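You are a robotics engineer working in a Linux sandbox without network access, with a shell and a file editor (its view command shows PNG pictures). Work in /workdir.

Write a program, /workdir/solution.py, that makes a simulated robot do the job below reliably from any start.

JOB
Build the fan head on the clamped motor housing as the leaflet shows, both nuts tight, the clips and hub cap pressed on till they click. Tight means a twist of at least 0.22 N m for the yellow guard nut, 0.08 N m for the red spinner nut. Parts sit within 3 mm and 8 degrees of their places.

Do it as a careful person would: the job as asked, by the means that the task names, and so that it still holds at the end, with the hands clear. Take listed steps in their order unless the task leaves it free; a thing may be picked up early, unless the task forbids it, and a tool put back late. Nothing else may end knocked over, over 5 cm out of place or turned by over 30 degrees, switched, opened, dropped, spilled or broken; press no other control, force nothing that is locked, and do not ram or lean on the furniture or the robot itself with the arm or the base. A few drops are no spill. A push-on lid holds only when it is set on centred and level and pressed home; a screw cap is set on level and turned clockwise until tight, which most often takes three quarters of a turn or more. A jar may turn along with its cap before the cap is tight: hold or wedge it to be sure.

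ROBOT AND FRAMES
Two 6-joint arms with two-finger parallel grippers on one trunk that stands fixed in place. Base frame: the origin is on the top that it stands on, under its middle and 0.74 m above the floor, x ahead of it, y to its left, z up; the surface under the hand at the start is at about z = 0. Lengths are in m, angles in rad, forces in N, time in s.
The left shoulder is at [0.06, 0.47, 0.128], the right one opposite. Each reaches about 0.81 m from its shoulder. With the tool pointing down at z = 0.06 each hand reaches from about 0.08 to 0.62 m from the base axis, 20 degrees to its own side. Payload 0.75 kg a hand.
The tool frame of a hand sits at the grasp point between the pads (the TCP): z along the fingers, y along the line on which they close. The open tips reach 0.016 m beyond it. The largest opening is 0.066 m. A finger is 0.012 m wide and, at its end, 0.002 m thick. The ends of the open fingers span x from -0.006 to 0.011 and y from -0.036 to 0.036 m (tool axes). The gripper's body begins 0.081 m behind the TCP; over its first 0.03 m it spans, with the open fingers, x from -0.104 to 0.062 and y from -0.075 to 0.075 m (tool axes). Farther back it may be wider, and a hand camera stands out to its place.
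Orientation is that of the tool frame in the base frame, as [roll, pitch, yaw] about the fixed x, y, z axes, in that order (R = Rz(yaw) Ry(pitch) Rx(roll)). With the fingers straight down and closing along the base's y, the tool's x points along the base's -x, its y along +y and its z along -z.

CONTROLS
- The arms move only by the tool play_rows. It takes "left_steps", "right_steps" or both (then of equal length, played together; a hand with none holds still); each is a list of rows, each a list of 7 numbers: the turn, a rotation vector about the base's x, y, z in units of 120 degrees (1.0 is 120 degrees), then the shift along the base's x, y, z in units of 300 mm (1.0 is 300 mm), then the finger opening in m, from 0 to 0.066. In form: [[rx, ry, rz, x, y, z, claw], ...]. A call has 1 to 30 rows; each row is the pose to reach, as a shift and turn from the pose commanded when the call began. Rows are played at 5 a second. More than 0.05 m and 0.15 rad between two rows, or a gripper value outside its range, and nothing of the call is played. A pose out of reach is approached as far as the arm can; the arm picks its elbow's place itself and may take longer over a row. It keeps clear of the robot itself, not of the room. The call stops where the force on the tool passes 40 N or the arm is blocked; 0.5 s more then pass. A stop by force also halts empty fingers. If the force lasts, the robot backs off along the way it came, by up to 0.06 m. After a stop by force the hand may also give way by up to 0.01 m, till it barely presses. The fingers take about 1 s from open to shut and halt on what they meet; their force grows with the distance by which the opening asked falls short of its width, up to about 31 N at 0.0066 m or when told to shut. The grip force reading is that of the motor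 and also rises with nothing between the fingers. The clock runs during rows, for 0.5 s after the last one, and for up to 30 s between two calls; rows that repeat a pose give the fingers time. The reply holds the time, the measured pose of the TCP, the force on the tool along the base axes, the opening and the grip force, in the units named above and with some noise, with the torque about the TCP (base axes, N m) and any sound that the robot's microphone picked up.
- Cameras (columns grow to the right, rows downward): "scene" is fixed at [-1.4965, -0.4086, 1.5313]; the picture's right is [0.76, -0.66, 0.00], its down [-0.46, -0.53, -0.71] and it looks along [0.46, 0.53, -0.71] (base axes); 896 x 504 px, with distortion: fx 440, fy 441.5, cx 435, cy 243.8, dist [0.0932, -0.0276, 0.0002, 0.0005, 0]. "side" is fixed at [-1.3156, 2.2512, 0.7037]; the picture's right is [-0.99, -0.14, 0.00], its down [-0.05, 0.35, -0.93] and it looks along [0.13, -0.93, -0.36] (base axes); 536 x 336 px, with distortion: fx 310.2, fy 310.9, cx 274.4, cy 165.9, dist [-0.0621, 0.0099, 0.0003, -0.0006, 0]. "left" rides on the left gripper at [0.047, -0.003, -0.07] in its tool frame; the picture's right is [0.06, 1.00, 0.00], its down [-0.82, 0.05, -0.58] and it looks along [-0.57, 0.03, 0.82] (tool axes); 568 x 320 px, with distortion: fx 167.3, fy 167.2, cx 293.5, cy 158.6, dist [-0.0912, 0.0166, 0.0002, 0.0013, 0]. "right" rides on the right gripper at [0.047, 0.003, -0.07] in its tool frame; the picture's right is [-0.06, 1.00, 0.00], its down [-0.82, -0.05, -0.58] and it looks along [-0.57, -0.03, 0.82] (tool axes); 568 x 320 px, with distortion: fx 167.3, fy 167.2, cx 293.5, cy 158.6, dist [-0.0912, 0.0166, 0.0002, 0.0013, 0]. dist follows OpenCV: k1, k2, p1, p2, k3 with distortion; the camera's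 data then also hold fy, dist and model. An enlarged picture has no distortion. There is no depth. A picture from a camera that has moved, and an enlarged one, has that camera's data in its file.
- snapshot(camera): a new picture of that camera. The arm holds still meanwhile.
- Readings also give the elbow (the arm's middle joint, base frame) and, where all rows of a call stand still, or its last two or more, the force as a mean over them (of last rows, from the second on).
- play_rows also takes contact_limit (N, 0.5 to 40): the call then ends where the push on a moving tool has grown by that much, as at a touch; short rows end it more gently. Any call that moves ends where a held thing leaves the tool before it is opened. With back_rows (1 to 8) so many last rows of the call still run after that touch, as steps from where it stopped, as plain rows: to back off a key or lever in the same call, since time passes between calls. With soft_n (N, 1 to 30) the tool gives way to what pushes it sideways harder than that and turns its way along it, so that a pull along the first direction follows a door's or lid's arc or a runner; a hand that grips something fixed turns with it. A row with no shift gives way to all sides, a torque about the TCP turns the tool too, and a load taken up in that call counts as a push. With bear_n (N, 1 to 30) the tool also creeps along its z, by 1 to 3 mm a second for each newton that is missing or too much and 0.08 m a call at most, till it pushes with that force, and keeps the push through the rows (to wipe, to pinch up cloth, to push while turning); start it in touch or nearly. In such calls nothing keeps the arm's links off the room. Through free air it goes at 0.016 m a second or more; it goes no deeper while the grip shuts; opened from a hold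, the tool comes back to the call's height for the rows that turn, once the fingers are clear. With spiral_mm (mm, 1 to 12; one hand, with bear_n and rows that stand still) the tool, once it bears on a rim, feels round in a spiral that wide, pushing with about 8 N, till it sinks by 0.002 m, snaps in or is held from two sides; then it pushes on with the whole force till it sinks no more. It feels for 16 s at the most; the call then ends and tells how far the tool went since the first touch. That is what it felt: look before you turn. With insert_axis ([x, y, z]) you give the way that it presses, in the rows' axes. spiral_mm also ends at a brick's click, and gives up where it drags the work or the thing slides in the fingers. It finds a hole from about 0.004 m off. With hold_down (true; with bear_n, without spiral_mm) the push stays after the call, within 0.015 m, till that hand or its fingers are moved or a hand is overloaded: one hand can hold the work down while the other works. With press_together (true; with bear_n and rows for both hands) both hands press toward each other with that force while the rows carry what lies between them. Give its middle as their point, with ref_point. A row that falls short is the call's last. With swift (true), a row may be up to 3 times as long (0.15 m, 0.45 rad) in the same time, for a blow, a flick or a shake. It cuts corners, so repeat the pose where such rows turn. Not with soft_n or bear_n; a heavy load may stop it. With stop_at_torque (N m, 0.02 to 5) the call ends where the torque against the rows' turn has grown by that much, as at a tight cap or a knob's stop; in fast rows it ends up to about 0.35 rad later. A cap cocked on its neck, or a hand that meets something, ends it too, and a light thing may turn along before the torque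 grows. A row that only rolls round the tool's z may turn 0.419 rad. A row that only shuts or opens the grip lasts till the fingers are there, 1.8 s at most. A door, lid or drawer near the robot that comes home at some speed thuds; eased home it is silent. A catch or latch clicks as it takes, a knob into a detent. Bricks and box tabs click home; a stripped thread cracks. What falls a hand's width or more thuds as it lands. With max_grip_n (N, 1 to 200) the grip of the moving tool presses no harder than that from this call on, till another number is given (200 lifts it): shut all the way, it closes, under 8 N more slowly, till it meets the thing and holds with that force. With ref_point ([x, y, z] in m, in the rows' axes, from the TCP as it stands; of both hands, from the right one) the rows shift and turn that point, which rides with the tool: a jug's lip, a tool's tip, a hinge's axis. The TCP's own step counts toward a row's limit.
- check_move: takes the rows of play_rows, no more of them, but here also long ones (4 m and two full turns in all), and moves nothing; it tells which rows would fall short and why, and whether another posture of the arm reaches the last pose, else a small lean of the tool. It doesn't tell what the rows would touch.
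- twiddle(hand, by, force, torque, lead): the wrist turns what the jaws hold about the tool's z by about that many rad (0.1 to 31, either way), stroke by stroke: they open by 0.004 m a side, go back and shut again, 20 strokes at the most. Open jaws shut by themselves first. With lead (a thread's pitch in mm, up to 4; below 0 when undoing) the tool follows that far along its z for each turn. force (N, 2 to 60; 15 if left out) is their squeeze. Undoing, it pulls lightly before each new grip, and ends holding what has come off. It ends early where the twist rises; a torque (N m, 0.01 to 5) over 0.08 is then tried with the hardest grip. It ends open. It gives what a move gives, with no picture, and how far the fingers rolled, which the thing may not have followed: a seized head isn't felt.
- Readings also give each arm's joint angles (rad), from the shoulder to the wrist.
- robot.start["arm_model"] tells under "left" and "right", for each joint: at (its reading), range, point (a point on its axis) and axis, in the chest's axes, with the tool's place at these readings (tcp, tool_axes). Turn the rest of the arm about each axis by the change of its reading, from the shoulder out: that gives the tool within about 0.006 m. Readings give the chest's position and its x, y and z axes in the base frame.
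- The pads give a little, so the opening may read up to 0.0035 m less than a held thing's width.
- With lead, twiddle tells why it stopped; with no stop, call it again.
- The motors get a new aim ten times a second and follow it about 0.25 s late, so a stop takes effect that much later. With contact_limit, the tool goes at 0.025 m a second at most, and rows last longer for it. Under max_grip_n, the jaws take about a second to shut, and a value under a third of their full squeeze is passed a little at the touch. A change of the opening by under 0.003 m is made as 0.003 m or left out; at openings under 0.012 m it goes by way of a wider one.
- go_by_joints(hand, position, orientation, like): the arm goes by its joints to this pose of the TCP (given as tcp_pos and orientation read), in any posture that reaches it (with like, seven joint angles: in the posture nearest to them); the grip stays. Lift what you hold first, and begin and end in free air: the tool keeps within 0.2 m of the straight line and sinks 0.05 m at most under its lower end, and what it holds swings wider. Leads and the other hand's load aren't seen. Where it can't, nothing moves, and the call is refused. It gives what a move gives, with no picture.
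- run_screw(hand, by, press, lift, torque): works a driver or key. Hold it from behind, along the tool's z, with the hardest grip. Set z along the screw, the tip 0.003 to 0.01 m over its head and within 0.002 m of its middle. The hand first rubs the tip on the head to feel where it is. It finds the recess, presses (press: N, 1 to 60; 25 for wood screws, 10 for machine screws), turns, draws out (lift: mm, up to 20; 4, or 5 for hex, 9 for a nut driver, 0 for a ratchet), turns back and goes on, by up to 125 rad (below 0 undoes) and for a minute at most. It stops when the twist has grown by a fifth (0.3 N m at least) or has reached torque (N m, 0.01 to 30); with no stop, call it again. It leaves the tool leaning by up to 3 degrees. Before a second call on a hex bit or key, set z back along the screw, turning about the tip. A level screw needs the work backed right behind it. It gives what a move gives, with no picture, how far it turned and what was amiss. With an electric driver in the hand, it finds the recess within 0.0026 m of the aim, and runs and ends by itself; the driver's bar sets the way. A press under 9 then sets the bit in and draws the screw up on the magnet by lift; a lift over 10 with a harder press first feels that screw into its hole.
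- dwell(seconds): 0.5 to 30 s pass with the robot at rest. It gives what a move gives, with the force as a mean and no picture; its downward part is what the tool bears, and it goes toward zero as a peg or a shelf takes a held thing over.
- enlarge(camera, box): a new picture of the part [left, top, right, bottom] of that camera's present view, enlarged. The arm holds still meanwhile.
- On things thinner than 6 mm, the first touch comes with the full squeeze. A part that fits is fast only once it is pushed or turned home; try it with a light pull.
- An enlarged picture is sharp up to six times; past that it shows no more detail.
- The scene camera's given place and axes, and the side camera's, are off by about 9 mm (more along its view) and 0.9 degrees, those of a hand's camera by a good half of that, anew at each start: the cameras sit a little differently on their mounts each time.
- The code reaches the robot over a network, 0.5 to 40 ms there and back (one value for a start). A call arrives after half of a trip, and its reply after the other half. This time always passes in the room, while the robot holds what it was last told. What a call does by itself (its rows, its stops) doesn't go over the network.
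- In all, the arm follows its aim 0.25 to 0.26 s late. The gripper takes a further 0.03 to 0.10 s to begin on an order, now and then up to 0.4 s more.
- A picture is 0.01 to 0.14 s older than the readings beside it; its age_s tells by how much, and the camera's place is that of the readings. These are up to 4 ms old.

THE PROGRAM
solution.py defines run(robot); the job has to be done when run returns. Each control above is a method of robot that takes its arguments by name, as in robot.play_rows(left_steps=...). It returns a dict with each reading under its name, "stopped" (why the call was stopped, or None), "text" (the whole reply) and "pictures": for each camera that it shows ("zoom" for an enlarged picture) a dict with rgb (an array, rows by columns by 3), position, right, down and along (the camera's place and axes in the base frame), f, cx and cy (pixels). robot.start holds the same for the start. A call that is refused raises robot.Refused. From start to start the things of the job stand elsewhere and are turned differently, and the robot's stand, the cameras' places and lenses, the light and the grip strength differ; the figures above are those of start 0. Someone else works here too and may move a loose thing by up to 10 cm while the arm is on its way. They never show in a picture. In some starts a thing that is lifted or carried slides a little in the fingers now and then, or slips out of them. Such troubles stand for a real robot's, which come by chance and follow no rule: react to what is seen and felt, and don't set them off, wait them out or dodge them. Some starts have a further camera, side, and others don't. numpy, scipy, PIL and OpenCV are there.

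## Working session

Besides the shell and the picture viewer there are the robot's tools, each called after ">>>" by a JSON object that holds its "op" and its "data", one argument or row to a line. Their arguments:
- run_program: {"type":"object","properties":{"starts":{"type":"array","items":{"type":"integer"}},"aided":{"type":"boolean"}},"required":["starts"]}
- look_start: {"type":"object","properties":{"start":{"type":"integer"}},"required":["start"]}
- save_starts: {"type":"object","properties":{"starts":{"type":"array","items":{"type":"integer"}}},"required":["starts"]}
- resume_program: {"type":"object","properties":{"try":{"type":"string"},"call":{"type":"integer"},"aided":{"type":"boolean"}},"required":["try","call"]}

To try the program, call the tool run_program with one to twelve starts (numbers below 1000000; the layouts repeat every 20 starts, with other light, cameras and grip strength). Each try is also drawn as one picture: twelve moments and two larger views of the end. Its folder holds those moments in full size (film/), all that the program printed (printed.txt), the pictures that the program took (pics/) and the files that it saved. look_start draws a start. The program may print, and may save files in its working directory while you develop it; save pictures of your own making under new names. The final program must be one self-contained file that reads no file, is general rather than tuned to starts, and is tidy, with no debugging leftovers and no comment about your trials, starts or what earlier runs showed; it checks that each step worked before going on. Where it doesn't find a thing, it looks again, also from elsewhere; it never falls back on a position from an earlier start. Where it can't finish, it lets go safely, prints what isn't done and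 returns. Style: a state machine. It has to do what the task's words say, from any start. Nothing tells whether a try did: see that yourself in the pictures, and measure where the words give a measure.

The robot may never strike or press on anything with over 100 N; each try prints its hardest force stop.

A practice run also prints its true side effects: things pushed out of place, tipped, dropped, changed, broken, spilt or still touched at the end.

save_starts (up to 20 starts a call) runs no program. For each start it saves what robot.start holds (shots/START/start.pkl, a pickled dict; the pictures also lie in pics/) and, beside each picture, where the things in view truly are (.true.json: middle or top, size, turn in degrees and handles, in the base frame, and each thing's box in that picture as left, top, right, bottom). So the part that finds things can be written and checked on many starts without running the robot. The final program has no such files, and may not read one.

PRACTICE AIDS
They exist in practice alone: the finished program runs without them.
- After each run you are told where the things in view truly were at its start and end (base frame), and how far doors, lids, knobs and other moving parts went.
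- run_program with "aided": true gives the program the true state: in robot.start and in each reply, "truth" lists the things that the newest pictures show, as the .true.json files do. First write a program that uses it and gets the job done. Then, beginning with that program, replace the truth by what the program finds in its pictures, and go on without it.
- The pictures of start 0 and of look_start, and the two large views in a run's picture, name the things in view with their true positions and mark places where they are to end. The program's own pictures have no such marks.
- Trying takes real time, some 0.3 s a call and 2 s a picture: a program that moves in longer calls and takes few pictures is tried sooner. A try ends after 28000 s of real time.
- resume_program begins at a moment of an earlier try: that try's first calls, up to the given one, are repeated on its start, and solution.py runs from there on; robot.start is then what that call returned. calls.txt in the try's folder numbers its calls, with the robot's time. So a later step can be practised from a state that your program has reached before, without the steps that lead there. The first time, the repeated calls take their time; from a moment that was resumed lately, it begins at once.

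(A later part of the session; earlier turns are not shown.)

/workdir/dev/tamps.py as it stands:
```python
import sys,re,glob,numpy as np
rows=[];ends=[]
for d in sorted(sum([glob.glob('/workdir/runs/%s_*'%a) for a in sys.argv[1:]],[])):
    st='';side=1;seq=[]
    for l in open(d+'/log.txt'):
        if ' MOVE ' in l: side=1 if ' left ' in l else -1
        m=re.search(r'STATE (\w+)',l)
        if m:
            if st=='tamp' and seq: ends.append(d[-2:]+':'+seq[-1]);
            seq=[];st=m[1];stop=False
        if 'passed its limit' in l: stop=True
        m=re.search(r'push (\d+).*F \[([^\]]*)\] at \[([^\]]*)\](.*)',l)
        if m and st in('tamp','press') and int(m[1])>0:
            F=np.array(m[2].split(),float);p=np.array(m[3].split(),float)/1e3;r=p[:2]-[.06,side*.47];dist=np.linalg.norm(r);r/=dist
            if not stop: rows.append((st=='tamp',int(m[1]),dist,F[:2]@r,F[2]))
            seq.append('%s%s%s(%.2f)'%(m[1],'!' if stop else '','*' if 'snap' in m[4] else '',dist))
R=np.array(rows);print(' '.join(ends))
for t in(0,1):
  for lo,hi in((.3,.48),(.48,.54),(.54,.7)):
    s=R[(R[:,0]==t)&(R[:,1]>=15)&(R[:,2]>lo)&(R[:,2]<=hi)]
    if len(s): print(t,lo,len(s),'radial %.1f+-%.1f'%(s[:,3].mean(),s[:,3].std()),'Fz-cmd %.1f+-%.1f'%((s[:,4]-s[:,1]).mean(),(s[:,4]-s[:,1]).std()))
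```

```bash
cd /workdir && cat dev/devlib.py | head -150; cat dev/presses.py; ls runs | tail -25
```

```text
# ================= development helpers (not in the final program)
import pickle, os, sys, time, traceback, io
np.set_printoptions(precision=1, suppress=True, linewidth=200)
def log(*a):
    with open('log.txt', 'a') as f: print('[%d %.0f]' % (ROBOT.n, ROBOT.t), *a, file=f)
class Proxy:
    def __init__(s, robot): s.r = robot; s.n = 0; s.t = 0; s.start = robot.start; s.Refused = robot.Refused; s.last = robot.start
    def __getattr__(s, name):
        f = getattr(s.r, name)
        def call(**k):
            s.n += 1; r = f(**k); s.t = r.get('time', s.t)
            if name == 'play_rows': s.last = r
            if r.get('stopped') or r.get('heard') or any('out of reach' in k for k in r): log('REPLY', name, r.get('stopped'), r.get('heard'), [k for k in r if 'out of reach' in k])
            return r
        return call
def overlay(sg):
    v = sg.view; a = np.ascontiguousarray(v.rgb.clip(0, 255).astype(np.uint8)[:, :, ::-1])
    if hasattr(sg, 'edges'):
        for p, g in zip(v.project(apply(sg.frame, sg.edges.points)), sg.good):
            cv2.circle(a, tuple(int(round(x * 16)) for x in p), 16, (0, 255, 0) if g else (255, 0, 255), -1, cv2.LINE_AA, 4)
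    a = np.ascontiguousarray(a[::-1, ::-1]); cv2.putText(a, '%.2f %d/%d' % (sg.share, sg.count, sg.drawn), (3, 310), 0, 0.6, (0, 255, 255), 1)
    return a
def rawpic(view): return dict(rgb=view.rgb.astype(np.uint8), f=view.focal[0], fy=view.focal[1], cx=view.centre[0], cy=view.centre[1], dist=view.dist)
_SG = []
_init = Sighting.__init__
def _logged(s, view, shape, guess, spread, hiders=()):
    _init(s, view, shape, guess, spread, hiders); s.guess, s.spread = guess, spread; _SG.append(s)
Sighting.__init__ = _logged
def _flush(eyes, arm, what):
    if not _SG: log(what, 'nothing to see'); return
    s = max(_SG, key=lambda s: s.share * s.count); view = s.view; tag = '%03d_%s' % (ROBOT.n, s.shape.name.split()[-1] + s.shape.name[0])
    cv2.imwrite('s' + tag + '.jpg', overlay(s))
    pic = rawpic(view); pic['rgb'] = cv2.imencode('.png', pic['rgb'])[1]
    pickle.dump(dict(pic=pic, guesses=[(x.guess, x.spread) for x in _SG], frame=s.frame, name=s.shape.name, opening=view.opening, mount=view.calibration.mount, tool=view.calibration.tool(view.angles),
                     others=[(p.shape.name, p.thing.frame) for p in eyes.bench.parts if p.thing], held=arm.held and (arm.held.shape.name, arm.held.in_camera)), open('s' + tag + '.pkl', 'wb'))
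    log(what, s.shape.name, ' '.join('%.2f' % x.share for x in _SG[:8]), 'n %d/%d' % (s.count, s.drawn), 'moved', step_between(s.guess, s.frame) * 1e3); _SG.clear()
_sight = Eyes.sight
def _lsight(s, arm, part, guesses):
    r = _sight(s, arm, part, guesses); _flush(s, arm, sys._getframe(1).f_code.co_name); return r
Eyes.sight = _lsight
_laf = Eyes.sight_fingers
def _llaf(s, arm):
    r = _laf(s, arm); _flush(s, arm, 'fingers'); return r
Eyes.sight_fingers = _llaf
_chart = Chart.__init__
def _lchart(s, view, cue, hiders):
    _chart(s, view, cue, hiders)
    if not hasattr(view, 'saved'):
        view.saved = 1; cv2.imwrite('p%03d_all.jpg' % ROBOT.n, view.rgb[::-1, ::-1, ::-1].astype(np.uint8))
        pickle.dump(dict(pic=rawpic(view), camera=view.camera, mount=view.calibration.mount), open('p%03d_all.pkl' % ROBOT.n, 'wb'))
Chart.__init__ = _lchart
def shot(arm, tag, box=None):
    v = arm.picture(box); cv2.imwrite('p%03d_%s.jpg' % (ROBOT.n, tag), v.rgb[::-1, ::-1, ::-1].astype(np.uint8)); return v
class _P(pickle.Pickler):
    def persistent_id(s, o):
        if o is ROBOT: return 'robot'
        if isinstance(o, type) and globals().get(o.__name__) is o: return 'c' + o.__name__
class _U(pickle.Unpickler):
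    def persistent_load(s, p): return ROBOT if p == 'robot' else globals()[p[1:]]
def checkpoint(obj, tag):
    with open('ck_%s.pkl' % tag, 'wb') as f: _P(f).dump((ROBOT.n, obj))
def restore(path):
    ROBOT.n, obj = _U(open(path, 'rb')).load(); return obj
def run(robot):
    global ROBOT
    ROBOT = Proxy(robot); t = time.process_time()
    try: main(ROBOT)
    except Exception: log(traceback.format_exc()); print('EXC', traceback.format_exc()[-300:])
    log('cpu', time.process_time() - t)
_track = Arm.track
def _ltrack(s, path, opening=None, free=True, start=None):
    q0, give, c0 = s.angles.copy(), s.give.copy(), s.commanded.copy(); t0 = ROBOT.t
    r = _track(s, path, opening, free, start)
    with open('track.pkl', 'ab') as f: pickle.dump(dict(n=ROBOT.n, side=s.side, q0=q0, path=np.array(path), give=give, q=s.angles.copy(), free=free, done=r, t=(t0, ROBOT.t), held=s.held and s.held.shape.name), f)
    return r
Arm.track = _ltrack
import sys,re,glob,numpy as np
out=[]
for d in sorted(sum([glob.glob('/workdir/runs/%s_*'%a) for a in sys.argv[2:]],[])):
    st='';seq=[];h0=None;lean='';p0=None
    for l in open(d+'/log.txt'):
        m=re.search(r'MOVE.*lean (\S+)',l)
        if m: lean=m[1]
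        m=re.search(r'STATE (\w+) ?(.*)',l)
        if m:
            if st=='press' and seq and sys.argv[1] in name: out.append((seq[0],'%s L%s %s|%s%s d%.1f'%(d[-2:],lean[:-1],h0,' '.join('%.0f'%h for h in seq),'*' if snap else '',drift)))
            seq=[];st=m[1];name=m[2];snap=False;p0=None
        m=re.search(r'glide h (\S+)',l)
        if m: h0=m[1]
        m=re.search(r'push (\d+) h (\S+).*at \[([^\]]*)\](.*)',l)
        if m and st=='press' and int(m[1])>0:
            seq.append(float(m[2]));snap='snap' in m[4];p=np.array(m[3].split(),float)
            if p0 is None:p0=p
            drift=np.linalg.norm((p-p0)[:2])
out.sort(reverse=True);print(len(out),np.histogram([o[0] for o in out],np.arange(-2,11))[0])
print('\n'.join(o[1] for o in out[:22]))
040_start78
040_start79
041_start70
042_start73
042_start77
042_start80
042_start81
042_start82
042_start83
042_start84
042_start85
042_start86
042_start87
043_start88
043_start89
043_start90
043_start91
043_start92
043_start93
043_start94
043_start95
043_start96
043_start97
043_start98
043_start99
```

```bash
cd /workdir && cat dev/x4.py; python3 dev/presses.py clip 042 043 | head -120
```

```text
def _force(a): return np.array(ROBOT.last[a.side + '_contact_force'])
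STATE = ['']
def _wrap_arm(name, show):
    f = getattr(Arm, name)
    def g(a, *args, **k):
        r = f(a, *args, **k); show(a, r, *args, **k); return r
    setattr(Arm, name, g)
def _h(): return 'h %.1f' % (JOB.height * 1e3) if JOB.move and JOB.arm.held and STATE[0] in ('insert', 'set_down', 'press', 'screw') else ''
_wrap_arm('glide', lambda a, r, goal, *x, **k: log('  glide', _h(), 'miss', (a.tool[:3, 3] - goal[:3, 3]) * 1e3, step_between(goal, a.tool)[3:] * 1e3, 'F', _force(a), 'w %.1f' % (a.width * 1e3)))
_wrap_arm('trim', lambda a, r, goal, point, *x, **k: log('  trim', _h(), 'miss', (apply(a.tool, point) - apply(goal, point)) * 1e3, step_between(goal, a.tool)[3:] * 1e3, 'F', _force(a)))
_wrap_arm('push', lambda a, r, f, *x: log('  push', f, _h(), 'F', _force(a), 'at', a.tool[:3, 3] * 1e3, a.heard[-8:], 'w %.1f' % (a.width * 1e3)))
_wrap_arm('roll', lambda a, r, *x, **k: log('  roll', r, _h(), 'q %.2f' % a.angles[5], 'T', a.wrench[5], 'F', _force(a), 'w %.1f' % (a.width * 1e3)))
_wrap_arm('wind', lambda a, r, *x, **k: log('  wind', 'q %.3f' % a.angles[5], 'T', a.wrench[5]))
_wrap_arm('set_fingers', lambda a, r, o: log('  fingers %.1f' % (a.width * 1e3)))
def _wrap_state(name):
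    f = getattr(Job, name)
    def g(j):
        STATE[0] = name
        if name in ('choose', 'insert', 'screw', 'press'): checkpoint(j, '%03d_%s' % (ROBOT.n, name))
        log('STATE', name, j.move and j.part.shape.name if name != 'choose' else '')
        try: r = f(j)
        except Trouble as e: log('TROUBLE', name, e); raise
        if name == "choose" and r in (j.approach, j.measure):
            m = j.move; log('MOVE', m.part.shape.name, m.arm.side, 'effort %.1f' % m.effort, 'from', m.part.thing.position * 1e3, 'to', 'seat' if m.station.seat else m.station.frame[:2, 3] * 1e3, 'lean %.2f' % math.asin(m.grip[2, 0]), '' if m.source else 'TAMP')
        if name in ('grasp', 'lift', 'carry') and j.arm.held: t = j.arm.held.in_tool; log('  held', t[:3, 3] * 1e3, t[:3, 2] * 1e3)
        if name == 'verify' and j.move.station.seat: log('HOME', j.part.shape.name, (j.part.thing.position - (j.part.base.seat @ j.part.place)[:3, 3]) * 1e3, j.part.thing.frame[:2, 2] * 1e3)
        return r
    g.__name__ = name; setattr(Job, name, g)
for _n in 'survey choose measure approach grasp lift carry set_down insert press tamp screw release verify recover finish'.split(): _wrap_state(_n)
def main(robot):
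    global JOB
    if RESUME:
        JOB = restore(RESUME); [a.__dict__.setdefault('aimed', a.angles) for a in JOB.bench.arms]; name = RESUME[:-4].split('_')[-1]; JOB.survey = getattr(JOB, name); JOB.run()
    else:
        JOB = Job(robot); JOB.run()
89 [ 0  0  1 10  6 20 20 18  5  7  2  0]
93 L0.0 8.0|8 6 5 1 1 -0* d0.9
93 L0.0 7.8|8 6 4 0 -1* d0.1
89 L-0.3 7.8|8 7 6 -0 -1 -1 -1 d9.4
73 L0.0 7.9|8 6 2 1 0* d1.4
83 L0.0 7.9|8 5 1 0* d0.9
92 L0.0 7.8|8 7 2 2 0* d1.8
85 L0.0 7.6|8 5 1 -0* d2.0
93 L0.0 7.9|7 2 1 1 0* d0.5
94 L-0.3 7.6|7 3 0* d2.4
89 L0.0 7.8|7 6 1 -0* d1.2
99 L-0.1 6.3|7 7 6 3 1 1 0 d3.0
91 L0.0 6.6|6 3 -0* d1.3
91 L-0.1 6.4|6 5 5 2 1 1 1 d3.4
86 L0.1 6.0|6 5 -0* d1.4
89 L-0.1 5.9|6 5 1 1 -0* d1.9
73 L0.0 6.0|6 5 2 1 0* d0.4
90 L0.0 5.7|6 4 1 0 0 -0 -2* d1.6
96 L0.0 5.3|5 5 1 1 0* d0.9
94 L0.0 5.4|5 2 1 1 0* d1.3
81 L0.0 5.2|5 2 2 1* d0.9
98 L-0.1 5.6|5 2 1 1 1 -2 -3 d0.4
94 L-0.4 8.0|5 2 1 -0 -2 -2 d8.8
```

```bash
cd /workdir && for s in 93 94 90; do echo == $s; awk '/STATE insert blue/{p=1} /STATE release/{p=0} p' runs/043_start$s/log.txt | grep -v "look\|regard" | cut -c1-130 | head -64; done
```

```text
== 93
[380 715] STATE insert blue guard clip
[381 717]   glide h 38.4 miss [-1.1  0.2  0.4] [ 2.  -2.1  2.3] F [0.4 3.8 0.4] w 13.4
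[383 719]   glide h 30.1 miss [0.8 0.1 0.1] [-0.  -4.4 -1.6] F [-0.3  5.   0.4] w 13.4
[384 721]   glide h 13.6 miss [ 0.3  0.4 -0.4] [-0.1 -2.3 -2.1] F [-0.3  1.8 -0.8] w 13.4
[388 725]   trim h 13.7 miss [0.2 0.3 0.1] [-0.4 -1.1 -1.8] F [ 0.   0.6 -0.3]
[389 727]   glide h 8.0 miss [ 0.2 -0.2 -0.2] [ 0.6  1.  -0.9] F [ 0.8  2.1 -0.1] w 13.4
[389 727] STATE press blue guard clip
[390 728]   push 8 h 8.0 F [-0.5 -7.  -1.6] at [ 89.4 -94.6 132.1]  w 13.4
[391 728]   push 12 h 6.3 F [0.2 0.  2.9] at [ 89.3 -95.7 130.4]  w 13.4
[392 729]   push 15 h 4.7 F [0.  5.2 8.7] at [ 89.1 -95.5 128.8]  w 13.3
[393 730]   push 18 h 0.9 F [-0.4  0.8  8. ] at [ 89.1 -95.8 124.9]  w 13.3
[394 731]   push 20 h 0.8 F [ 0.7  4.8 17.9] at [ 89.1 -95.8 124.8]  w 13.3
[395 732] REPLY play_rows None snap []
[395 732]   push 22 h -0.0 F [ 1.5  9.6 20.3] at [ 88.9 -95.3 124. ] snap w 13.3
[396 733]   push 0 h 0.1 F [ 0.6  1.5 -3.3] at [ 88.9 -95.3 124.1] snap w 13.3
[410 758] STATE insert blue guard clip
[411 760]   glide h 38.5 miss [-0.4  1.   0.5] [-1.7 -3.4 -0.9] F [3.7 8.4 3.1] w 13.3
[413 762]   glide h 29.6 miss [-0.9  0.6 -0.4] [-4.3  2.9  1.8] F [-2.  -2.3 -2.7] w 13.3
[414 764]   glide h 13.7 miss [ 0.2 -0.  -0.3] [-2.3 -1.  -0.7] F [3.2 5.2 2.1] w 13.3
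[416 764]   trim h 13.5 miss [ 0.3 -0.   0. ] [-2.7 -1.7  0.1] F [3.2 5.2 2.1]
[417 766]   glide h 7.8 miss [-0.5 -0.5 -0.2] [-0.6  0.4 -0.1] F [-1.6 -4.  -3.6] w 13.3
[417 766] STATE press blue guard clip
[418 767]   push 8 h 8.0 F [ 1.2 -0.2  3.1] at [ 240.6 -103.   133.8]  w 13.3
[419 768]   push 12 h 6.1 F [-0.2 -1.2  3.1] at [ 240.6 -103.5  132. ]  w 13.3
[420 769]   push 15 h 4.4 F [0.3 0.6 6.8] at [ 240.6 -103.6  130.3]  w 13.3
[421 770]   push 18 h 0.4 F [ 3.6  7.6 12.7] at [ 240.1 -103.6  126.2]  w 13.3
[422 771] REPLY play_rows None snap []
[422 771]   push 20 h -0.9 F [ 1.2  3.2 17. ] at [ 240.6 -103.1  124.9] snap w 13.3
[423 772]   push 0 h -0.7 F [ 1.5  2.2 -0.2] at [ 240.6 -103.   125.1] snap w 13.3
[438 797] STATE insert blue guard clip
[439 799]   glide h 37.3 miss [ 0.   0.1 -0.7] [-0.6  3.6  1.3] F [ 4.7 14.   5.6] w 13.8
[441 801]   glide h 27.6 miss [ 0.8  0.4 -2.4] [4.  3.1 2.7] F [3.3 9.4 2.1] w 13.8
[442 803]   glide h 11.8 miss [-0.2 -0.3 -2.2] [1.  4.1 2. ] F [ -2.6 -10.5  -5.1] w 13.8
[444 803]   trim h 11.7 miss [-0.3 -0.3 -0.3] [0.4 6.8 0.8] F [ -2.6 -10.5  -5.1]
[445 805]   glide h 5.4 miss [-0.1 -0.1 -0.8] [1.3 3.8 0.6] F [-0.4 -2.2 -2.8] w 13.8
[445 805] STATE press blue guard clip
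[446 806]   push 8 h 5.2 F [3.6 5.7 4.3] at [240.9  53.  131.4]  w 13.8
[447 807]   push 12 h 4.4 F [ 6.4 14.  10.3] at [241.2  52.3 130.6]  w 13.8
[448 808]   push 15 h 0.1 F [ 6.7 15.9 13.6] at [240.3  51.2 126.3]  w 13.3
[449 808]   push 18 h -0.1 F [ 1.3 -4.9  9.2] at [240.4  51.  126.1]  w 13.3
[450 810]   push 20 h -0.1 F [ 6.2 10.3 17.7] at [240.5  50.9 126.1]  w 13.3
[451 810]   push 22 h -0.2 F [ 6.3 12.7 20.6] at [240.7  50.8 126. ]  w 13.3
[452 811]   push 24 h -1.6 F [ 9.6 26.3 27.8] at [240.6  50.5 124.6]  w 13.3
[453 812]   push 0 h -0.6 F [2.7 8.  3.6] at [240.5  50.8 125.6]  w 13.3
[489 874] STATE insert blue guard clip
[490 876]   glide h 43.7 miss [ 0.2 -0.3  5.8] [ 4.  -5.8  4. ] F [  0.1 -21.1  -7.8] w 13.4
[492 878]   glide h 28.6 miss [-0.7  0.4 -1.4] [ 7.9  3.2 -2.5] F [ 1.1 16.7  6.1] w 13.4
[493 880]   glide h 13.9 miss [-0.2 -1.1 -0.1] [ 0.8  1.3 -3.2] F [ -0.6 -12.8  -5.7] w 13.4
[497 884]   trim h 15.8 miss [-0.1 -0.   1.8] [ 3.8 -1.3 -2.4] F [ -0.6 -15.3  -6.5]
[498 886]   glide h 7.9 miss [-0.2 -0.2 -2.4] [-5.   6.9  4.3] F [ -1.1 -11.8  -6.4] w 13.4
[498 886] STATE press blue guard clip
[499 887]   push 8 h 7.4 F [ -0.7 -12.2  -2. ] at [ 87.2  57.5 132.4]  w 13.4
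[500 888]   push 12 h 1.5 F [ -0.4 -18.   -3.2] at [ 87.5  57.6 126.4]  w 13.4
[501 888]   push 15 h 1.3 F [-0.8 -6.5  9.5] at [ 87.6  57.6 126.2]  w 13.4
[502 890]   push 18 h 1.1 F [-1.1  2.9 17. ] at [ 87.6  57.6 126. ]  w 13.4
[503 890] REPLY play_rows None snap []
[503 890]   push 20 h 0.2 F [-1.1  6.9 21. ] at [ 87.5  57.9 125.1] snap w 13.4
[504 891]   push 0 h 0.3 F [  0.8 -12.6  -6.9] at [ 87.5  57.9 125.2] snap w 13.4
== 94
[356 690] STATE insert blue guard clip
[357 693]   glide h 38.5 miss [-0.7  0.6  0.5] [ 0.4 -1.7 -2.3] F [-1.1 -1.9 -2.6] w 13.9
[359 695]   glide h 29.0 miss [-0.6  0.4 -1. ] [2.7 0.3 3.6] F [-3.2 -4.7 -4.2] w 13.9
[360 697]   glide h 13.7 miss [ 0.1  0.7 -0.3] [ 1.1  1.4 -2.4] F [-2.2 -3.3 -2.8] w 13.9
[364 700]   trim h 13.8 miss [ 0.3  0.1 -0. ] [3.2 2.5 1.7] F [1.3 0.7 0.2]
[365 702]   glide h 8.0 miss [-0.3 -0.7 -0.3] [1.5 0.3 1.2] F [-4.5 -8.3 -5.2] w 13.9
[366 704]   glide h 4.7 miss [-0.   0.1  0.8] [ 1.7 -2.8  0.1] F [ 0.  -0.5 -1.6] w 13.9
[366 704] STATE press blue guard clip
[367 705]   push 8 h 4.9 F [-3.9 -9.7 -0.8] at [292.8 -93.7 130.1]  w 13.9
[368 706]   push 12 h 2.3 F [ 0.4 -3.4  3.1] at [292.7 -93.9 127.4]  w 13.9
[369 707]   push 15 h 1.3 F [ 1.5 -0.6  9.3] at [292.7 -94.  126.4]  w 13.9
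[370 708]   push 18 h 1.2 F [ 4.2  3.2 18. ] at [292.9 -94.1 126.3]  w 13.9
[371 709]   push 20 h 1.1 F [ 4.7  3.1 20.3] at [292.9 -94.1 126.2]  w 13.9
[372 710]   push 22 h 1.1 F [ 4.   3.9 21.8] at [292.8 -94.3 126.1]  w 13.9
[373 711] REPLY play_rows None snap []
[373 711]   push 24 h -0.3 F [ 2.7 -0.5 21.3] at [293.4 -94.4 124.8] snap w 13.9
[374 712]   push 0 h -0.4 F [-4.6 -7.3 -7.9] at [293.3 -94.3 124.7] snap w 13.9
[388 734] STATE insert blue guard clip
[389 736]   glide h 37.8 miss [ 0.1  0.1 -0.2] [ 4.3 -4.7 -3.6] F [-1.1  0.  -0.8] w 13.3
[391 738]   glide h 27.4 miss [ 0.4 -0.8 -2.6] [ 7.7 -0.9 -1.9] F [-1.1 -2.4 -3.2] w 13.3
[392 740]   glide h 10.7 miss [ 0.7  0.5 -3.3] [ 4.9 -0.5  2.1] F [ 2.9  2.7 -1.7] w 13.3
[399 749]   trim h 11.3 miss [ 0.7  0.8 -0.7] [ 1.2 -0.3  0.1] F [ 4.2  4.4 -0.1]
[400 751]   glide h 5.4 miss [-0.3 -0.1 -0.4] [ 5.2 -0.2 -0.4] F [-3.1 -2.8 -2.5] w 13.3
[400 751] STATE press blue guard clip
[401 752]   push 8 h 5.4 F [2.4 1.3 5.6] at [444.6 -98.5 131. ]  w 13.3
[402 753]   push 12 h 2.1 F [ 1.3 -2.2  3.4] at [444.4 -98.9 127.6]  w 13.3
[403 754]   push 15 h 1.4 F [-7.  -8.5  8.6] at [444.6 -98.9 126.9]  w 13.3
[404 755]   push 18 h 1.2 F [ 5.2  1.9 17.1] at [444.7 -99.  126.7]  w 13.3
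[405 756] REPLY play_rows None snap []
[405 756]   push 20 h 0.1 F [ 5.1  1.2 20.3] at [444.8 -99.8 125.5] snap w 13.3
[406 757]   push 0 h -0.0 F [9.2 9.  5.8] at [444.6 -99.6 125.4] snap w 13.3
[421 783] STATE insert blue guard clip
[422 785]   glide h 34.8 miss [ 1.6  0.2 -3.2] [-1.5  3.2  5.1] F [-1.4 -2.2 -3.2] w 13.6
[424 787]   glide h 33.0 miss [-1.3  0.1  3. ] [ 2.6 -1.3 -1.3] F [ -8.4 -16.8  -6.8] w 13.6
[425 789]   glide h 15.2 miss [ 1.  -0.2  1.2] [4.  0.6 2.5] F [ 5.8 11.1  3.2] w 13.6
[428 791]   trim h 21.4 miss [-0.2 -0.1  6. ] [ 4.4 -4.  -5.3] F [-10.  -17.6  -6. ]
[429 793]   glide h 14.9 miss [ 0.6 -0.4 -1. ] [-3.6  1.8 -0.6] F [ 0.1  1.8 -1.6] w 13.6
[430 795]   glide h 7.6 miss [ 0.7  0.7 -1.8] [-2.4 -1.3 -4.6] F [ 0.9  1.8 -1.2] w 13.6
[430 795] STATE press blue guard clip
[431 796]   push 8 h 7.1 F [-1.8  1.4  5.4] at [293.3  54.6 133.4]  w 13.6
[432 797]   push 12 h 3.0 F [-0.7 10.5  7.4] at [292.2  54.  129.3]  w 13.3
[433 798] REPLY play_rows None snap []
[433 798]   push 15 h 0.3 F [-8.7 -5.2  6.4] at [290.9  54.5 126.6] snap w 13.3
[434 799]   push 0 h 0.2 F [ -6.  -10.6  -7.6] at [290.9  54.7 126.5] snap w 13.3
[449 827] STATE insert blue guard clip
[450 829]   glide h 41.3 miss [-0.9  1.9  3. ] [-3.9  0.5 -2.8] F [-10.3 -15.9  -6.1] w 13.9
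[452 831]   glide h 30.3 miss [0.2 0.5 0.3] [-0.1 -3.5 -1.5] F [ 9.4 13.2  4.1] w 13.9
[453 833]   glide h 16.7 miss [0.1 0.1 2.7] [ 0.4 -5.9 -2.9] F [ -9.5 -14.8  -5.9] w 13.9
[456 835]   trim h 17.0 miss [ 0.2 -0.  -0. ] [ 0.6 -5.9 -2.7] F [3.7 6.4 2.4]
[457 837]   glide h 11.6 miss [-0.1  0.2  0.1] [ 0.8  1.1 -4.3] F [ -9.  -15.2  -6.1] w 13.9
[458 839]   glide h 9.5 miss [-0.   0.5  3.4] [-0.1 -3.6  0.8] F [-10.  -17.4  -5.7] w 13.9
[459 841]   glide h 8.0 miss [-0.1  0.7  4. ] [-0.7 -7.6  0.2] F [11.5 19.   9.9] w 13.9
[459 841] STATE press blue guard clip
[460 842]   push 8 h 5.2 F [5.  3.3 5.4] at [441.7  55.  133.7]  w 13.9
[461 843]   push 12 h 1.6 F [-0.2 -6.1  3.9] at [440.3  52.8 130.1]  w 13.3
[462 844]   push 15 h 1.1 F [ 4.  -0.4  5.5] at [439.8  51.8 129.6]  w 13.3
[463 845]   push 18 h -0.2 F [15.2 17.  15.3] at [439.   50.4 128.2]  w 13.3
[464 846]   push 20 h -1.8 F [13.5 13.1 15.2] at [437.4  48.5 126.6]  w 13.3
[465 847] REPLY play_rows stopped in row 2 (right hand): the force on the tool passed its limit at 40 N (the readings are from aft
[465 847]   push 22 h -2.4 F [13.1 18.3 10.9] at [437.   47.6 125.9]  w 13.0
[466 848]   push 0 h -2.4 F [13.7 19.7 10.3] at [437.1  47.5 126. ]  w 13.0
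== 90
[347 671] STATE insert blue guard clip
[348 673]   glide h 38.6 miss [-1.1  0.2  0.6] [ 0.5 -0.8  3.3] F [-1.8 -2.4 -2. ] w 13.3
[350 675]   glide h 29.3 miss [ 0.5 -0.5 -0.7] [-1.1 -1.  -1.5] F [-1.3 -3.5 -3.4] w 13.3
[351 677]   glide h 13.5 miss [ 0.5 -0.4 -0.5] [ 1.8 -1.  -2.3] F [-1.4 -4.4 -4.2] w 13.3
[356 682]   trim h 14.0 miss [0.3 0.2 0.8] [-1.5 -2.9 -1.7] F [-2.5 -3.8 -2. ]
[357 684]   glide h 8.4 miss [ 0.8  0.3 -0.1] [ 2.5 -2.  -1.8] F [-0.9 -3.2 -1.9] w 13.3
[358 686]   glide h 5.7 miss [0.7 0.6 1.7] [-3.7 -6.8 -1.3] F [3.1 5.8 0.9] w 13.3
[358 686] STATE press blue guard clip
[359 687]   push 8 h 5.5 F [-2.7 -7.1 -1.3] at [233.  -42.1 131.4]  w 13.3
[360 688]   push 12 h 3.5 F [1.  5.  4.8] at [232.3 -42.9 129.4]  w 13.3
[361 689]   push 15 h 1.0 F [1.4 6.  9.1] at [232.5 -42.9 126.8]  w 13.3
[362 690]   push 18 h 0.5 F [ 0.6  6.7 15.2] at [232.5 -43.  126.4]  w 13.3
[363 691]   push 20 h 0.2 F [-0.5  0.5 15.2] at [232.5 -43.  126.1]  w 13.3
[364 692]   push 22 h -0.0 F [ 1.9  8.9 20.4] at [232.5 -43.1 125.9]  w 13.3
[365 692] REPLY play_rows None snap []
[365 692]   push 24 h -1.7 F [ 0.8  5.2 18.3] at [232.  -43.4 124.2] snap w 13.3
[366 693]   push 0 h -1.6 F [ 2.2  3.7 -0.1] at [231.8 -43.3 124.3] snap w 13.3
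[382 720] STATE insert blue guard clip
[383 723]   glide h 37.6 miss [-1.6 -0.2 -0.4] [ 1.   2.4 -0.4] F [ 0.6 -2.7 -0.2] w 14.0
[385 725]   glide h 30.9 miss [0.3 0.1 0.9] [-0.5 -3.7  5.2] F [ 1.4  0.4 -1.3] w 14.0
[386 726]   glide h 13.1 miss [-0.1  0.1 -0.9] [-0.5  3.3  1.2] F [-1.8  2.7 -3. ] w 14.0
[392 734]   trim h 14.1 miss [-0.1 -0.2  1. ] [ 1.   1.4 -0.4] F [ 2.7 -7.2  2.1]
[393 736]   glide h 8.6 miss [0.2 0.3 0. ] [-1.8  1.7  0.6] F [ 0.2 -0.9 -0.7] w 14.0
[394 737]   glide h 3.9 miss [-0.6  0.2 -0.1] [ 1.4 -0.4  0.7] F [ 0.2 -0.8 -0.5] w 14.0
[394 737] STATE press blue guard clip
[395 738]   push 8 h 3.8 F [-1.8  2.5 -0.2] at [231.7 104.5 129.3]  w 14.0
[396 739]   push 12 h 2.4 F [ 0.4 -3.6  3.5] at [231.3 104.5 127.9]  w 14.0
[397 740]   push 15 h 0.9 F [ 1.4 -6.4 10.3] at [231.1 104.4 126.4]  w 14.0
[398 741] REPLY play_rows None snap []
[398 741]   push 18 h -0.2 F [ 0.2 -4.5 13.6] at [230.9 104.  125.3] snap w 14.0
[399 742]   push 0 h -0.0 F [ 3.7 -6.1  2.6] at [230.8 104.  125.5] snap w 14.0
[417 773] STATE insert blue guard clip
[418 775]   glide h 38.1 miss [0.6 0.1 0.1] [-2.2  0.8  0.6] F [ 9.5 13.   5.1] w 13.3
[420 777]   glide h 30.8 miss [-1.2 -0.   0.8] [-0.2 -4.4  0.2] F [ 1.3  2.2 -1.3] w 13.3
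[421 779]   glide h 14.8 miss [-0.7  0.4  0.8] [-3.5 -2.7 -1.8] F [4.6 4.  1.2] w 13.3
[428 788]   trim h 14.1 miss [-0.8 -1.  -0.5] [-4.4  1.5  3.3] F [-5.1 -5.4 -3.9]
[429 790]   glide h 8.1 miss [-0.5 -0.4 -0.5] [-3.   1.2 -1. ] F [-6.9 -8.3 -4.2] w 13.3
[430 792]   glide h 1.9 miss [ 0.2 -1.3 -2.1] [-6.4 -0.7  3.5] F [-6.4 -9.2 -6.1] w 13.3
[430 792] STATE press blue guard clip
[431 793]   push 8 h 1.2 F [-4.5 -3.   1.5] at [380.2 -45.3 128.1]  w 13.3
[432 794]   push 12 h 0.8 F [-1.8  3.7 10.5] at [379.9 -45.3 127.6]  w 13.3
[433 795]   push 15 h 0.6 F [ 8.7 15.9 19.9] at [379.6 -45.3 127.3]  w 13.3
[434 796]   push 18 h 0.2 F [ 7.6 13.4 19.2] at [379.3 -45.3 126.9]  w 13.3
[435 797]   push 20 h -0.1 F [11.5 17.8 23.5] at [379.1 -45.1 126.6]  w 13.3
[436 798]   push 22 h -1.0 F [ 2.9  6.7 20.1] at [378.8 -45.2 125.7]  w 13.3
[437 798]   push 24 h -1.3 F [ 4.8  7.2 21.3] at [378.9 -44.9 125.2]  w 13.3
[438 799]   push 0 h -0.9 F [10.1 14.   8.7] at [379.  -44.5 125.6]  w 13.3
[474 861] STATE insert blue guard clip
[475 863]   glide h 39.7 miss [0.7 0.7 1.7] [-0.3 -1.   1.8] F [ 8.4 -6.   2.9] w 14.0
[477 865]   glide h 31.3 miss [-0.5  0.5  1.3] [-3.4  6.   1.6] F [-4.1  2.1 -2.2] w 14.0
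[478 867]   glide h 12.9 miss [-0.4  0.2 -1.1] [ 0.4 -2.   2.2] F [-5.5  4.  -3.4] w 14.0
[481 869]   trim h 13.3 miss [ 0.1 -0.2  0.3] [-1.7 -2.2 -2.5] F [-2.4  0.6 -1.9]
[482 871]   glide h 7.6 miss [-0.1  0.1 -0.1] [ 3.2 -0.7 -0.8] F [ 4.7 -4.3  1.3] w 14.0
[482 871] STATE press blue guard clip
[483 872]   push 8 h 2.6 F [-3.5 -4.8  7.1] at [386.2 111.1 129.4]  w 13.3
[484 873]   push 12 h 1.0 F [  1.8 -14.8  16.4] at [386.7 111.7 127.8]  w 13.3
[485 874]   push 15 h 0.6 F [  3.3 -19.1  19.9] at [386.5 111.1 127.3]  w 13.3
[486 875]   push 18 h -0.6 F [ -0.4 -16.2  20.1] at [387.1 111.6 125.7]  w 13.3
[487 876]   push 20 h -2.1 F [ -1.9 -12.   16.7] at [387.4 111.8 123.9]  w 13.4
[488 876]   push 0 h -1.7 F [-6.8  6.7 -5.4] at [387.3 111.9 124.4]  w 13.3
```

```bash
cd /workdir && sed -n '/^\[466 /,$p' runs/043_start94/log.txt | cut -c1-150 | head -50; echo; sed -n '/^\[488 /,$p' runs/043_start90/log.txt | cut -c1-150 | head -70
```

```text
[466 848]   push 0 h -2.4 F [13.7 19.7 10.3] at [437.1  47.5 126. ]  w 13.0
[466 848] STATE release blue guard clip
[467 850]   fingers 23.2
[468 852]   glide  miss [ 0.2 -0.5 -6.1] [ 4.5 12.6 -2.1] F [11.3 17.   5.2] w 23.2
[468 852] STATE verify blue guard clip
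[469 852] look blue guard clip 0.85 n 73/94 moved [-1.9 -0.9 -0.3 -0.5 -0.6 -0.3]
[469 852] TROUBLE verify the blue guard clip is not home
[469 852] STATE recover blue guard clip
[470 853]   push 0  F [10.4 15.5  5.4] at [437.2  46.9 138.5]  w 23.2
[471 854]   fingers 27.0
[472 856]   glide  miss [-0.5  0.7 -2.3] [-1.4  4.7  1.5] F [3.7 5.7 2.6] w 27.0
[472 856] STATE choose 
[472 856] MOVE blue guard clip left effort 3.3 from [441.9  55.1 105.7] to seat lean 0.00 TAMP
[472 856] STATE approach blue guard clip
[475 865] look blue guard clip 0.26 n 24/92 moved [ 0.3 -0.7 -0.   2.6  1.4 -0.4]
[476 865] look blue guard clip 0.97 n 89/92 moved [ 0.2 -2.1  0.5  2.2 -1.   0.1]
[477 868]   glide  miss [ 0.7 -0.8  0.6] [-3.1 -2.7 -2.2] F [-6.8  7.9 -4.1] w 27.0
[478 868] look blue guard clip 0.85 n 79/93 moved [ 0.5 -1.3  0.1 -1.3 -1.6 -0.2]
[478 868] STATE tamp blue guard clip
[479 869]   fingers 0.0
[480 871]   glide  miss [-0.6 -0.4 -0.9] [0.9 2.3 3. ] F [ 12.1 -13.7   6. ] w 0.0
[485 880]   trim  miss [-0.3  1.   6.7] [-4.  -3.1  2.4] F [-3.7  4.1 -1.9]
[486 882]   glide  miss [-0.7  0.3 -0.4] [-3.1  0.3  2.1] F [ 12.1 -14.5   6. ] w 0.0
[487 884]   glide  miss [-0.7  0.3  3.6] [ 4.  -1.3  1.8] F [  9.6 -12.3   7.3] w 0.0
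[488 885]   push 12  F [ 6.8 -4.4 13.5] at [444.6  56.5 135.7]  w 0.0
[489 886]   push 16  F [-1.9  5.7 10.2] at [445.2  57.1 135.5]  w 0.0
[490 887] REPLY play_rows None snap []
[490 887]   push 20  F [10.3 -7.6 22.2] at [445.3  57.9 134.4] snap w 0.0
[491 888]   push 0  F [-4.1  4.  -3. ] at [445.5  57.2 134.4] snap w 0.0
[492 890]   glide  miss [-0.7  0.6  1.8] [-0.1  1.2  3.6] F [-11.5  13.5  -7.2] w 0.0
[493 891]   fingers 27.0
[493 891] STATE verify blue guard clip
[494 891] look blue guard clip 0.91 n 84/92 moved [-2.4 -2.4  0.9  1.9 -2.9 -0.5]
[494 891] HOME blue guard clip [-0.4 -3.3  1. ] [-0.1 -2.9]
[494 891] STATE choose 
[494 891] MOVE teal hub cap right effort 0.5 from [ 444.4 -443.2   -0. ] to seat lean -0.15 
[494 891] STATE approach teal hub cap
[497 899] look teal hub cap 0.90 n 86/96 moved [-0.1 -0.2 -0.3  0.1  1.9 -0.1]
[498 901]   glide  miss [-0.5  0.1 -0.2] [ 1.3 -1.6 -3.5] F [-1.8 -0.1 -2.1] w 55.1
[499 901] look teal hub cap 0.95 n 92/97 moved [-0.2 -0.5 -0.1  1.1  2.2 -0.3]
[499 901] STATE grasp teal hub cap
[500 904]   glide  miss [ 0.1 -0.9  0.1] [-0.   2.2  7.4] F [-3.2 -0.4 -1.3] w 55.1
[500 904]   trim  miss [ 0.  -0.9  0. ] [-0.   2.2  7.4] F [-3.2 -0.4 -1.3]
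[501 905]   fingers 41.8
[502 905] regard teal hub cap 0.85 0.87 n 82/98 moved [ 0.6 -0.6  0.2 -2.6  1.1 29.9]
[502 905]   held [ 5.1 -0.  20.6] [-154.1    2.5 -988. ]
[502 905] STATE lift teal hub cap
[503 907]   glide  miss [ 0.   0.2 -1. ] [-2.8  0.4  4.1] F [-1.4 -0.2 -2.1] w 41.8
[504 907] regard teal hub cap 0.84 0.86 n 81/98 moved [-0.1 -0.   0.  -0.8  2.6  0.2]
[504 907]   held [ 5.1 -0.  20.5] [-154.7    2.6 -988. ]

[488 876]   push 0 h -1.7 F [-6.8  6.7 -5.4] at [387.3 111.9 124.4]  w 13.3
[488 876] STATE release blue guard clip
[489 878]   fingers 23.3
[490 880]   glide  miss [-0.3 -0.3  0.7] [-2.7 -2.4 -5.2] F [ 0.9 -0.6 -0.4] w 23.3
[490 880] STATE verify blue guard clip
[491 880] look blue guard clip 0.35 n 33/94 moved [-1.2 -1.1 -5.9 -4.6 -7.3 -0.1]
[493 886] look blue guard clip 0.28 n 26/93 moved [-4.1 -2.   2.7 10.8 -9.6  0.4]
[495 890] look blue guard clip 0.33 n 31/94 moved [ -2.3  -2.   -2.9   1.3 -12.1   0.2]
[495 890] TROUBLE verify the blue guard clip is not where it was left
[495 890] STATE recover blue guard clip
[496 891]   push 0  F [-7.3  5.5 -7. ] at [380.6 122.3 196.2]  w 66.0
[497 892]   fingers 66.0
[498 894]   glide  miss [-0.3 -0.9 -0.3] [ 3.8 -1.  -4.2] F [ 1.7 -1.2  0.6] w 66.0
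[498 894] STATE choose 
[499 894] look blue guard clip 0.34 n 32/94 moved [   5.2    0.5   -0.7 -217.5 -186.    -4.2]
[501 898] look blue guard clip 0.55 n 52/94 moved [  1.    0.9   0.9 -79.  357.1   2.3]
[501 898] MOVE blue guard clip left effort 3.5 from [380.6 106.9 110.1] to seat lean -0.15 
[501 898] STATE approach blue guard clip
[503 902] look blue guard clip 0.51 n 47/93 moved [ 0.5 -0.4 -0.1  7.7 36.8 -0.1]
[504 902] look blue guard clip 0.71 n 67/94 moved [  0.1   0.2  -0.5  92.7 146.8  -0.9]
[505 905]   glide  miss [ 0.7 -0.8  0.9] [-0.8 -4.8  1.1] F [ 6.6 -4.6  1.4] w 27.0
[506 905] look blue guard clip 0.69 n 65/94 moved [ 0.3 -0.1  0.6  4.7  3.9 -0.1]
[506 905] STATE grasp blue guard clip
[507 907]   glide  miss [-0.6  1.2 -1.2] [-1.2 -2.4 -2.5] F [-4.8  3.1 -3.8] w 27.0
[507 907]   trim  miss [-0.6  1.3 -1.2] [-1.2 -2.4 -2.5] F [-4.8  3.1 -3.8]
[508 908]   fingers 13.3
[509 908] regard blue guard clip 0.73 0.94 n 62/94 moved [  0.2   0.7  -1.3   5.6  38.9 -23.3]
[509 908]   held [ 5.2  0.  21.4] [-188.3   -9.4 -982.1]
[509 908] STATE press blue guard clip
[510 909]   push 8 h 3.5 F [-3.  -8.5 11.6] at [388.3 114.3 126.7]  w 13.3
[511 910]   push 12 h 2.6 F [-4.4 -8.  15.2] at [388.2 114.2 126.3]  w 13.3
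[512 911]   push 15 h 2.1 F [ -2.3 -13.1  19.3] at [387.9 113.7 126.5]  w 13.3
[513 912]   push 18 h 1.2 F [ -2.8 -10.6  19. ] at [387.9 113.3 126.2]  w 13.4
[514 913]   push 20 h 0.6 F [  2.6 -14.8  24.6] at [387.9 112.7 126. ]  w 13.4
[515 914]   push 22 h 0.2 F [  2.5 -13.   27.1] at [387.5 112.3 125.8]  w 13.4
[516 915]   push 24 h -0.4 F [  6.1 -12.6  29.7] at [387.4 112.1 125.4]  w 13.3
[517 916]   push 0 h 0.1 F [-5.3  5.3 -0.2] at [387.2 112.1 125.9]  w 13.3
[517 916] STATE release blue guard clip
[518 917]   fingers 23.3
[519 919]   glide  miss [ 0.2 -0.7  0.8] [ 4.   2.4 -2.3] F [-0.9 -0.2 -2. ] w 23.3
[519 919] STATE verify blue guard clip
[520 919] look blue guard clip 0.98 n 90/92 moved [-0.3  2.6 -0.4 -1.5 -1.2 -0. ]
[520 919] TROUBLE verify the blue guard clip is not home
[520 919] STATE recover blue guard clip
[521 920]   push 0  F [-2.9  3.1 -3.6] at [387.4 111.3 149. ]  w 23.3
[522 921]   fingers 27.3
[523 924]   glide  miss [-0.3 -0.8 -0.9] [-3.1  2.2 -0.4] F [ 5.6 -7.4  3.8] w 27.3
[523 924] STATE choose 
[523 924] MOVE blue guard clip left effort 1.1 from [379.  107.7 106.3] to seat lean 0.00 TAMP
[523 924] STATE approach blue guard clip
[525 926] look blue guard clip 0.95 n 87/92 moved [ 0.2 -0.2  0.1  2.4 -0.7 -0.2]
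[526 928]   glide  miss [-0.6 -0.5 -1.1] [-1.9  0.5 -2.2] F [-5.1  5.1 -4.7] w 27.3
[527 928] look blue guard clip 0.91 n 84/92 moved [ 0.4 -0.3  0.   0.8 -0.1 -0.1]
[527 928] STATE tamp blue guard clip
[528 930]   fingers 0.0
[529 932]   glide  miss [ 0.4 -0.5  0.3] [-0.5 -1.7 -2.4] F [-1.7  1.2 -2.5] w 0.0
[532 937]   trim  miss [-0.2  0.1  3.1] [-0.5  0.3 -1.9] F [-2.7  2.1 -3.5]
[533 939]   glide  miss [ 0.4 -0.7  1.9] [ 1.5  0.3 -1.3] F [ 3.  -2.7  3.3] w 0.0
[534 941]   glide  miss [ 0.6 -1.   4.5] [ 6.4  0.2 -0.2] F [-3.4  2.6  2.1] w 0.0
[535 942]   push 12  F [-5.8  3.9  4.8] at [381.9 109.7 135.9]  w 0.0
[536 943]   push 16  F [-6.5  3.9  9.3] at [381.4 110.  135.5]  w 0.0
[537 944] REPLY play_rows None snap []
[537 944]   push 20  F [-0.5 -3.1 15.4] at [381.1 109.5 134.7] snap w 0.0
[538 944]   push 0  F [-0.7  0.3 -1.8] at [380.6 109.3 135.1] snap w 0.0
[539 946]   glide  miss [-0.7  0.   1.6] [ 0.1  1.7 -1.3] F [-2.2  3.  -2.6] w 0.0
[540 948]   fingers 27.0
[540 948] STATE verify blue guard clip
[541 948] look blue guard clip 0.95 n 87/92 moved [-0.1  2.1  0.8  0.9 -1.3 -0.1]
[541 948] HOME blue guard clip [-2.   1.3  1. ] [ 0.7 -0.8]
[541 948] STATE choose 
```

```bash
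cd /workdir && python3 dev/tamps.py 038 039 040 042 043 2>/dev/null | cut -c1-170 | head -70
```

```text
71:20*(0.47) 75:26*(0.41) 76:20*(0.44) 78:23*(0.51) 79:20*(0.41) 73:23*(0.46) 80:20*(0.49) 81:26!(0.52) 81:26!(0.52) 81:23*(0.52) 82:23*(0.57) 84:20*(0.41) 86:29!(0.40) 8
0 0.3 194 radial 7.0+-5.5 Fz-cmd -3.0+-3.3
0 0.48 138 radial 8.2+-7.6 Fz-cmd -0.2+-3.7
0 0.54 82 radial 10.8+-10.9 Fz-cmd -1.8+-4.5
1 0.3 31 radial 7.9+-5.6 Fz-cmd 1.6+-2.8
1 0.48 38 radial 7.5+-8.9 Fz-cmd 1.4+-4.1
1 0.54 7 radial 1.3+-6.4 Fz-cmd -2.9+-2.8
```

```bash
cd /workdir && cat dev/tamps.py; python3 dev/tamps.py 038 039 040 042 043 2>/dev/null | head -1 | fold -w 200; grep -h "TROUBLE" runs/04[023]_*/log.txt | sed 's/^\[[0-9 ]*\] //' | sort | uniq -c | sort -rn
```

```text
import sys,re,glob,numpy as np
rows=[];ends=[]
for d in sorted(sum([glob.glob('/workdir/runs/%s_*'%a) for a in sys.argv[1:]],[])):
    st='';side=1;seq=[]
    for l in open(d+'/log.txt'):
        if ' MOVE ' in l: side=1 if ' left ' in l else -1
        m=re.search(r'STATE (\w+)',l)
        if m:
            if st=='tamp' and seq: ends.append(d[-2:]+':'+seq[-1]);
            seq=[];st=m[1];stop=False
        if 'passed its limit' in l: stop=True
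        m=re.search(r'push (\d+).*F \[([^\]]*)\] at \[([^\]]*)\](.*)',l)
        if m and st in('tamp','press') and int(m[1])>0:
            F=np.array(m[2].split(),float);p=np.array(m[3].split(),float)/1e3;r=p[:2]-[.06,side*.47];dist=np.linalg.norm(r);r/=dist
            if not stop: rows.append((st=='tamp',int(m[1]),dist,F[:2]@r,F[2]))
            seq.append('%s%s%s(%.2f)'%(m[1],'!' if stop else '','*' if 'snap' in m[4] else '',dist))
R=np.array(rows);print(' '.join(ends))
for t in(0,1):
  for lo,hi in((.3,.48),(.48,.54),(.54,.7)):
    s=R[(R[:,0]==t)&(R[:,1]>=15)&(R[:,2]>lo)&(R[:,2]<=hi)]
    if len(s): print(t,lo,len(s),'radial %.1f+-%.1f'%(s[:,3].mean(),s[:,3].std()),'Fz-cmd %.1f+-%.1f'%((s[:,4]-s[:,1]).mean(),(s[:,4]-s[:,1]).std()))
71:20*(0.47) 75:26*(0.41) 76:20*(0.44) 78:23*(0.51) 79:20*(0.41) 73:23*(0.46) 80:20*(0.49) 81:26!(0.52) 81:26!(0.52) 81:23*(0.52) 82:23*(0.57) 84:20*(0.41) 86:29!(0.40) 86:29!*(0.39) 87:20*(0.45) 87:2
9!*(0.52) 88:20*(0.56) 90:24*(0.53) 90:20*(0.48) 92:20*(0.52) 93:24*(0.46) 94:20*(0.56) 95:20*(0.49) 95:20*(0.51) 96:16*(0.40) 98:20*(0.41) 98:24*(0.53) 99:24*(0.50) 99:24*(0.52)
     30 TROUBLE verify the blue guard clip is not home
      7 TROUBLE survey the right camera did not see the housing and a guard well
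      6 TROUBLE approach the blue guard clip is not where it was
      5 TROUBLE grasp the fingers did not get down to the fan motor
      3 TROUBLE verify the teal hub cap is not home
      3 TROUBLE grasp the fingers did not get down to the red spinner nut
      3 TROUBLE choose no hand can take the blue guard clip to its seat
      3 TROUBLE approach the yellow guard nut is not where it was
      3 TROUBLE approach the grey rear guard is not where it was
      2 TROUBLE choose not found: blue guard clip
      1 TROUBLE verify the yellow guard nut is not home
      1 TROUBLE verify the blue guard clip is not where it was left
      1 TROUBLE survey the left camera did not see the housing and a guard well
      1 TROUBLE screw the red spinner nut is not in the fingers
      1 TROUBLE lift the fan motor is not in the fingers
      1 TROUBLE insert the teal rotor is not in the fingers
      1 TROUBLE carry the right arm was stopped on its way
      1 TROUBLE carry the left arm was stopped on its way
      1 TROUBLE approach the red spinner nut is not where it was
```

```bash
cd /workdir && grep -n "STATE press blue" runs/043_start89/log.txt; awk '/STATE insert blue/{p=1} /STATE release/{p=0} p' runs/043_start89/log.txt | cut -c1-140 | tail -24; ls runs/043_start89/ck_* | tail -8
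```

```text
472:[431 794] STATE press blue guard clip
513:[460 835] STATE press blue guard clip
554:[490 881] STATE press blue guard clip
596:[519 921] STATE press blue guard clip
[492 882]   push 12 h 5.1 F [-2.1  6.4  8.7] at [182.6  55.7 131.4]  w 13.2
[493 883]   push 15 h 0.8 F [-0.6 12.8 15.3] at [181.7  55.2 127. ]  w 13.2
[494 884]   push 18 h 0.6 F [-0.1 14.9 19.7] at [181.4  55.2 126.8]  w 13.2
[495 885] REPLY play_rows None snap []
[495 885]   push 20 h -0.3 F [-1.3  9.7 18.6] at [181.3  55.5 125.8] snap w 13.2
[496 886]   push 0 h -0.2 F [-0.1  0.3 -1.6] at [181.4  55.4 125.9] snap w 13.2
[511 911] STATE insert blue guard clip
[512 913]   glide h 34.4 miss [ 0.5  0.1 -3.6] [-0.6  4.9  1.7] F [5.4 8.9 2.7] w 13.4
[513 913] look guard pin 0.83 n 45/54 moved [-0.   1.   0.1 -0.9 -0.6 -3.4]
[514 915]   glide h 28.5 miss [ 1.5 -1.1 -1.5] [3.1 1.6 0.3] F [-1.5 -4.8 -3.3] w 13.4
[515 917]   glide h 12.3 miss [-0.4  0.4 -1.7] [ 0.5  1.5 -1.6] F [-1.5 -4.5 -3.6] w 13.4
[516 917] regard blue guard clip 0.93 0.93 n 64/95 moved [-0.   0.   0.  -0.3  0.2  0. ]
[517 917] look guard pin 0.84 n 36/49 moved [-0.3 -0.1 -0.1 -1.3 -0.5 -7.9]
[518 919]   trim h 12.7 miss [ 0.4 -0.   0.5] [ 2.8  1.6 -0.8] F [ -5.  -10.4  -4.9]
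[519 921]   glide h 7.8 miss [-0.   0.5  0.6] [ 0.   0.6 -3.3] F [2.5 2.8 0. ] w 13.4
[519 921] STATE press blue guard clip
[520 922]   push 8 h 7.9 F [ 0.6 -0.3  4.7] at [331.1  54.8 133.4]  w 13.2
[521 923]   push 12 h 7.4 F [ 7.8 13.1 13.4] at [330.6  54.5 133. ]  w 13.2
[522 924]   push 15 h 5.6 F [ 6.7  9.3 12.7] at [329.3  52.  131.2]  w 13.2
[523 924]   push 18 h -0.2 F [ 7.  13.7 18.5] at [326.9  48.6 125.4]  w 13.2
[524 925]   push 20 h -0.8 F [ 6.8 11.6 19.5] at [325.8  47.4 124.8]  w 13.2
[525 926]   push 22 h -0.8 F [ 5.3  8.9 16. ] at [325.8  47.1 124.8]  w 13.2
[526 927]   push 24 h -0.8 F [13.  23.6 25.2] at [325.8  47.  124.8]  w 13.2
[527 928]   push 0 h -0.7 F [5.3 9.5 2. ] at [326.3  46.7 124.9]  w 13.2
runs/043_start89/ck_490_press.pkl
runs/043_start89/ck_499_choose.pkl
runs/043_start89/ck_511_insert.pkl
runs/043_start89/ck_519_press.pkl
runs/043_start89/ck_533_choose.pkl
runs/043_start89/ck_540_choose.pkl
runs/043_start89/ck_596_choose.pkl
runs/043_start89/ck_647_choose.pkl
```

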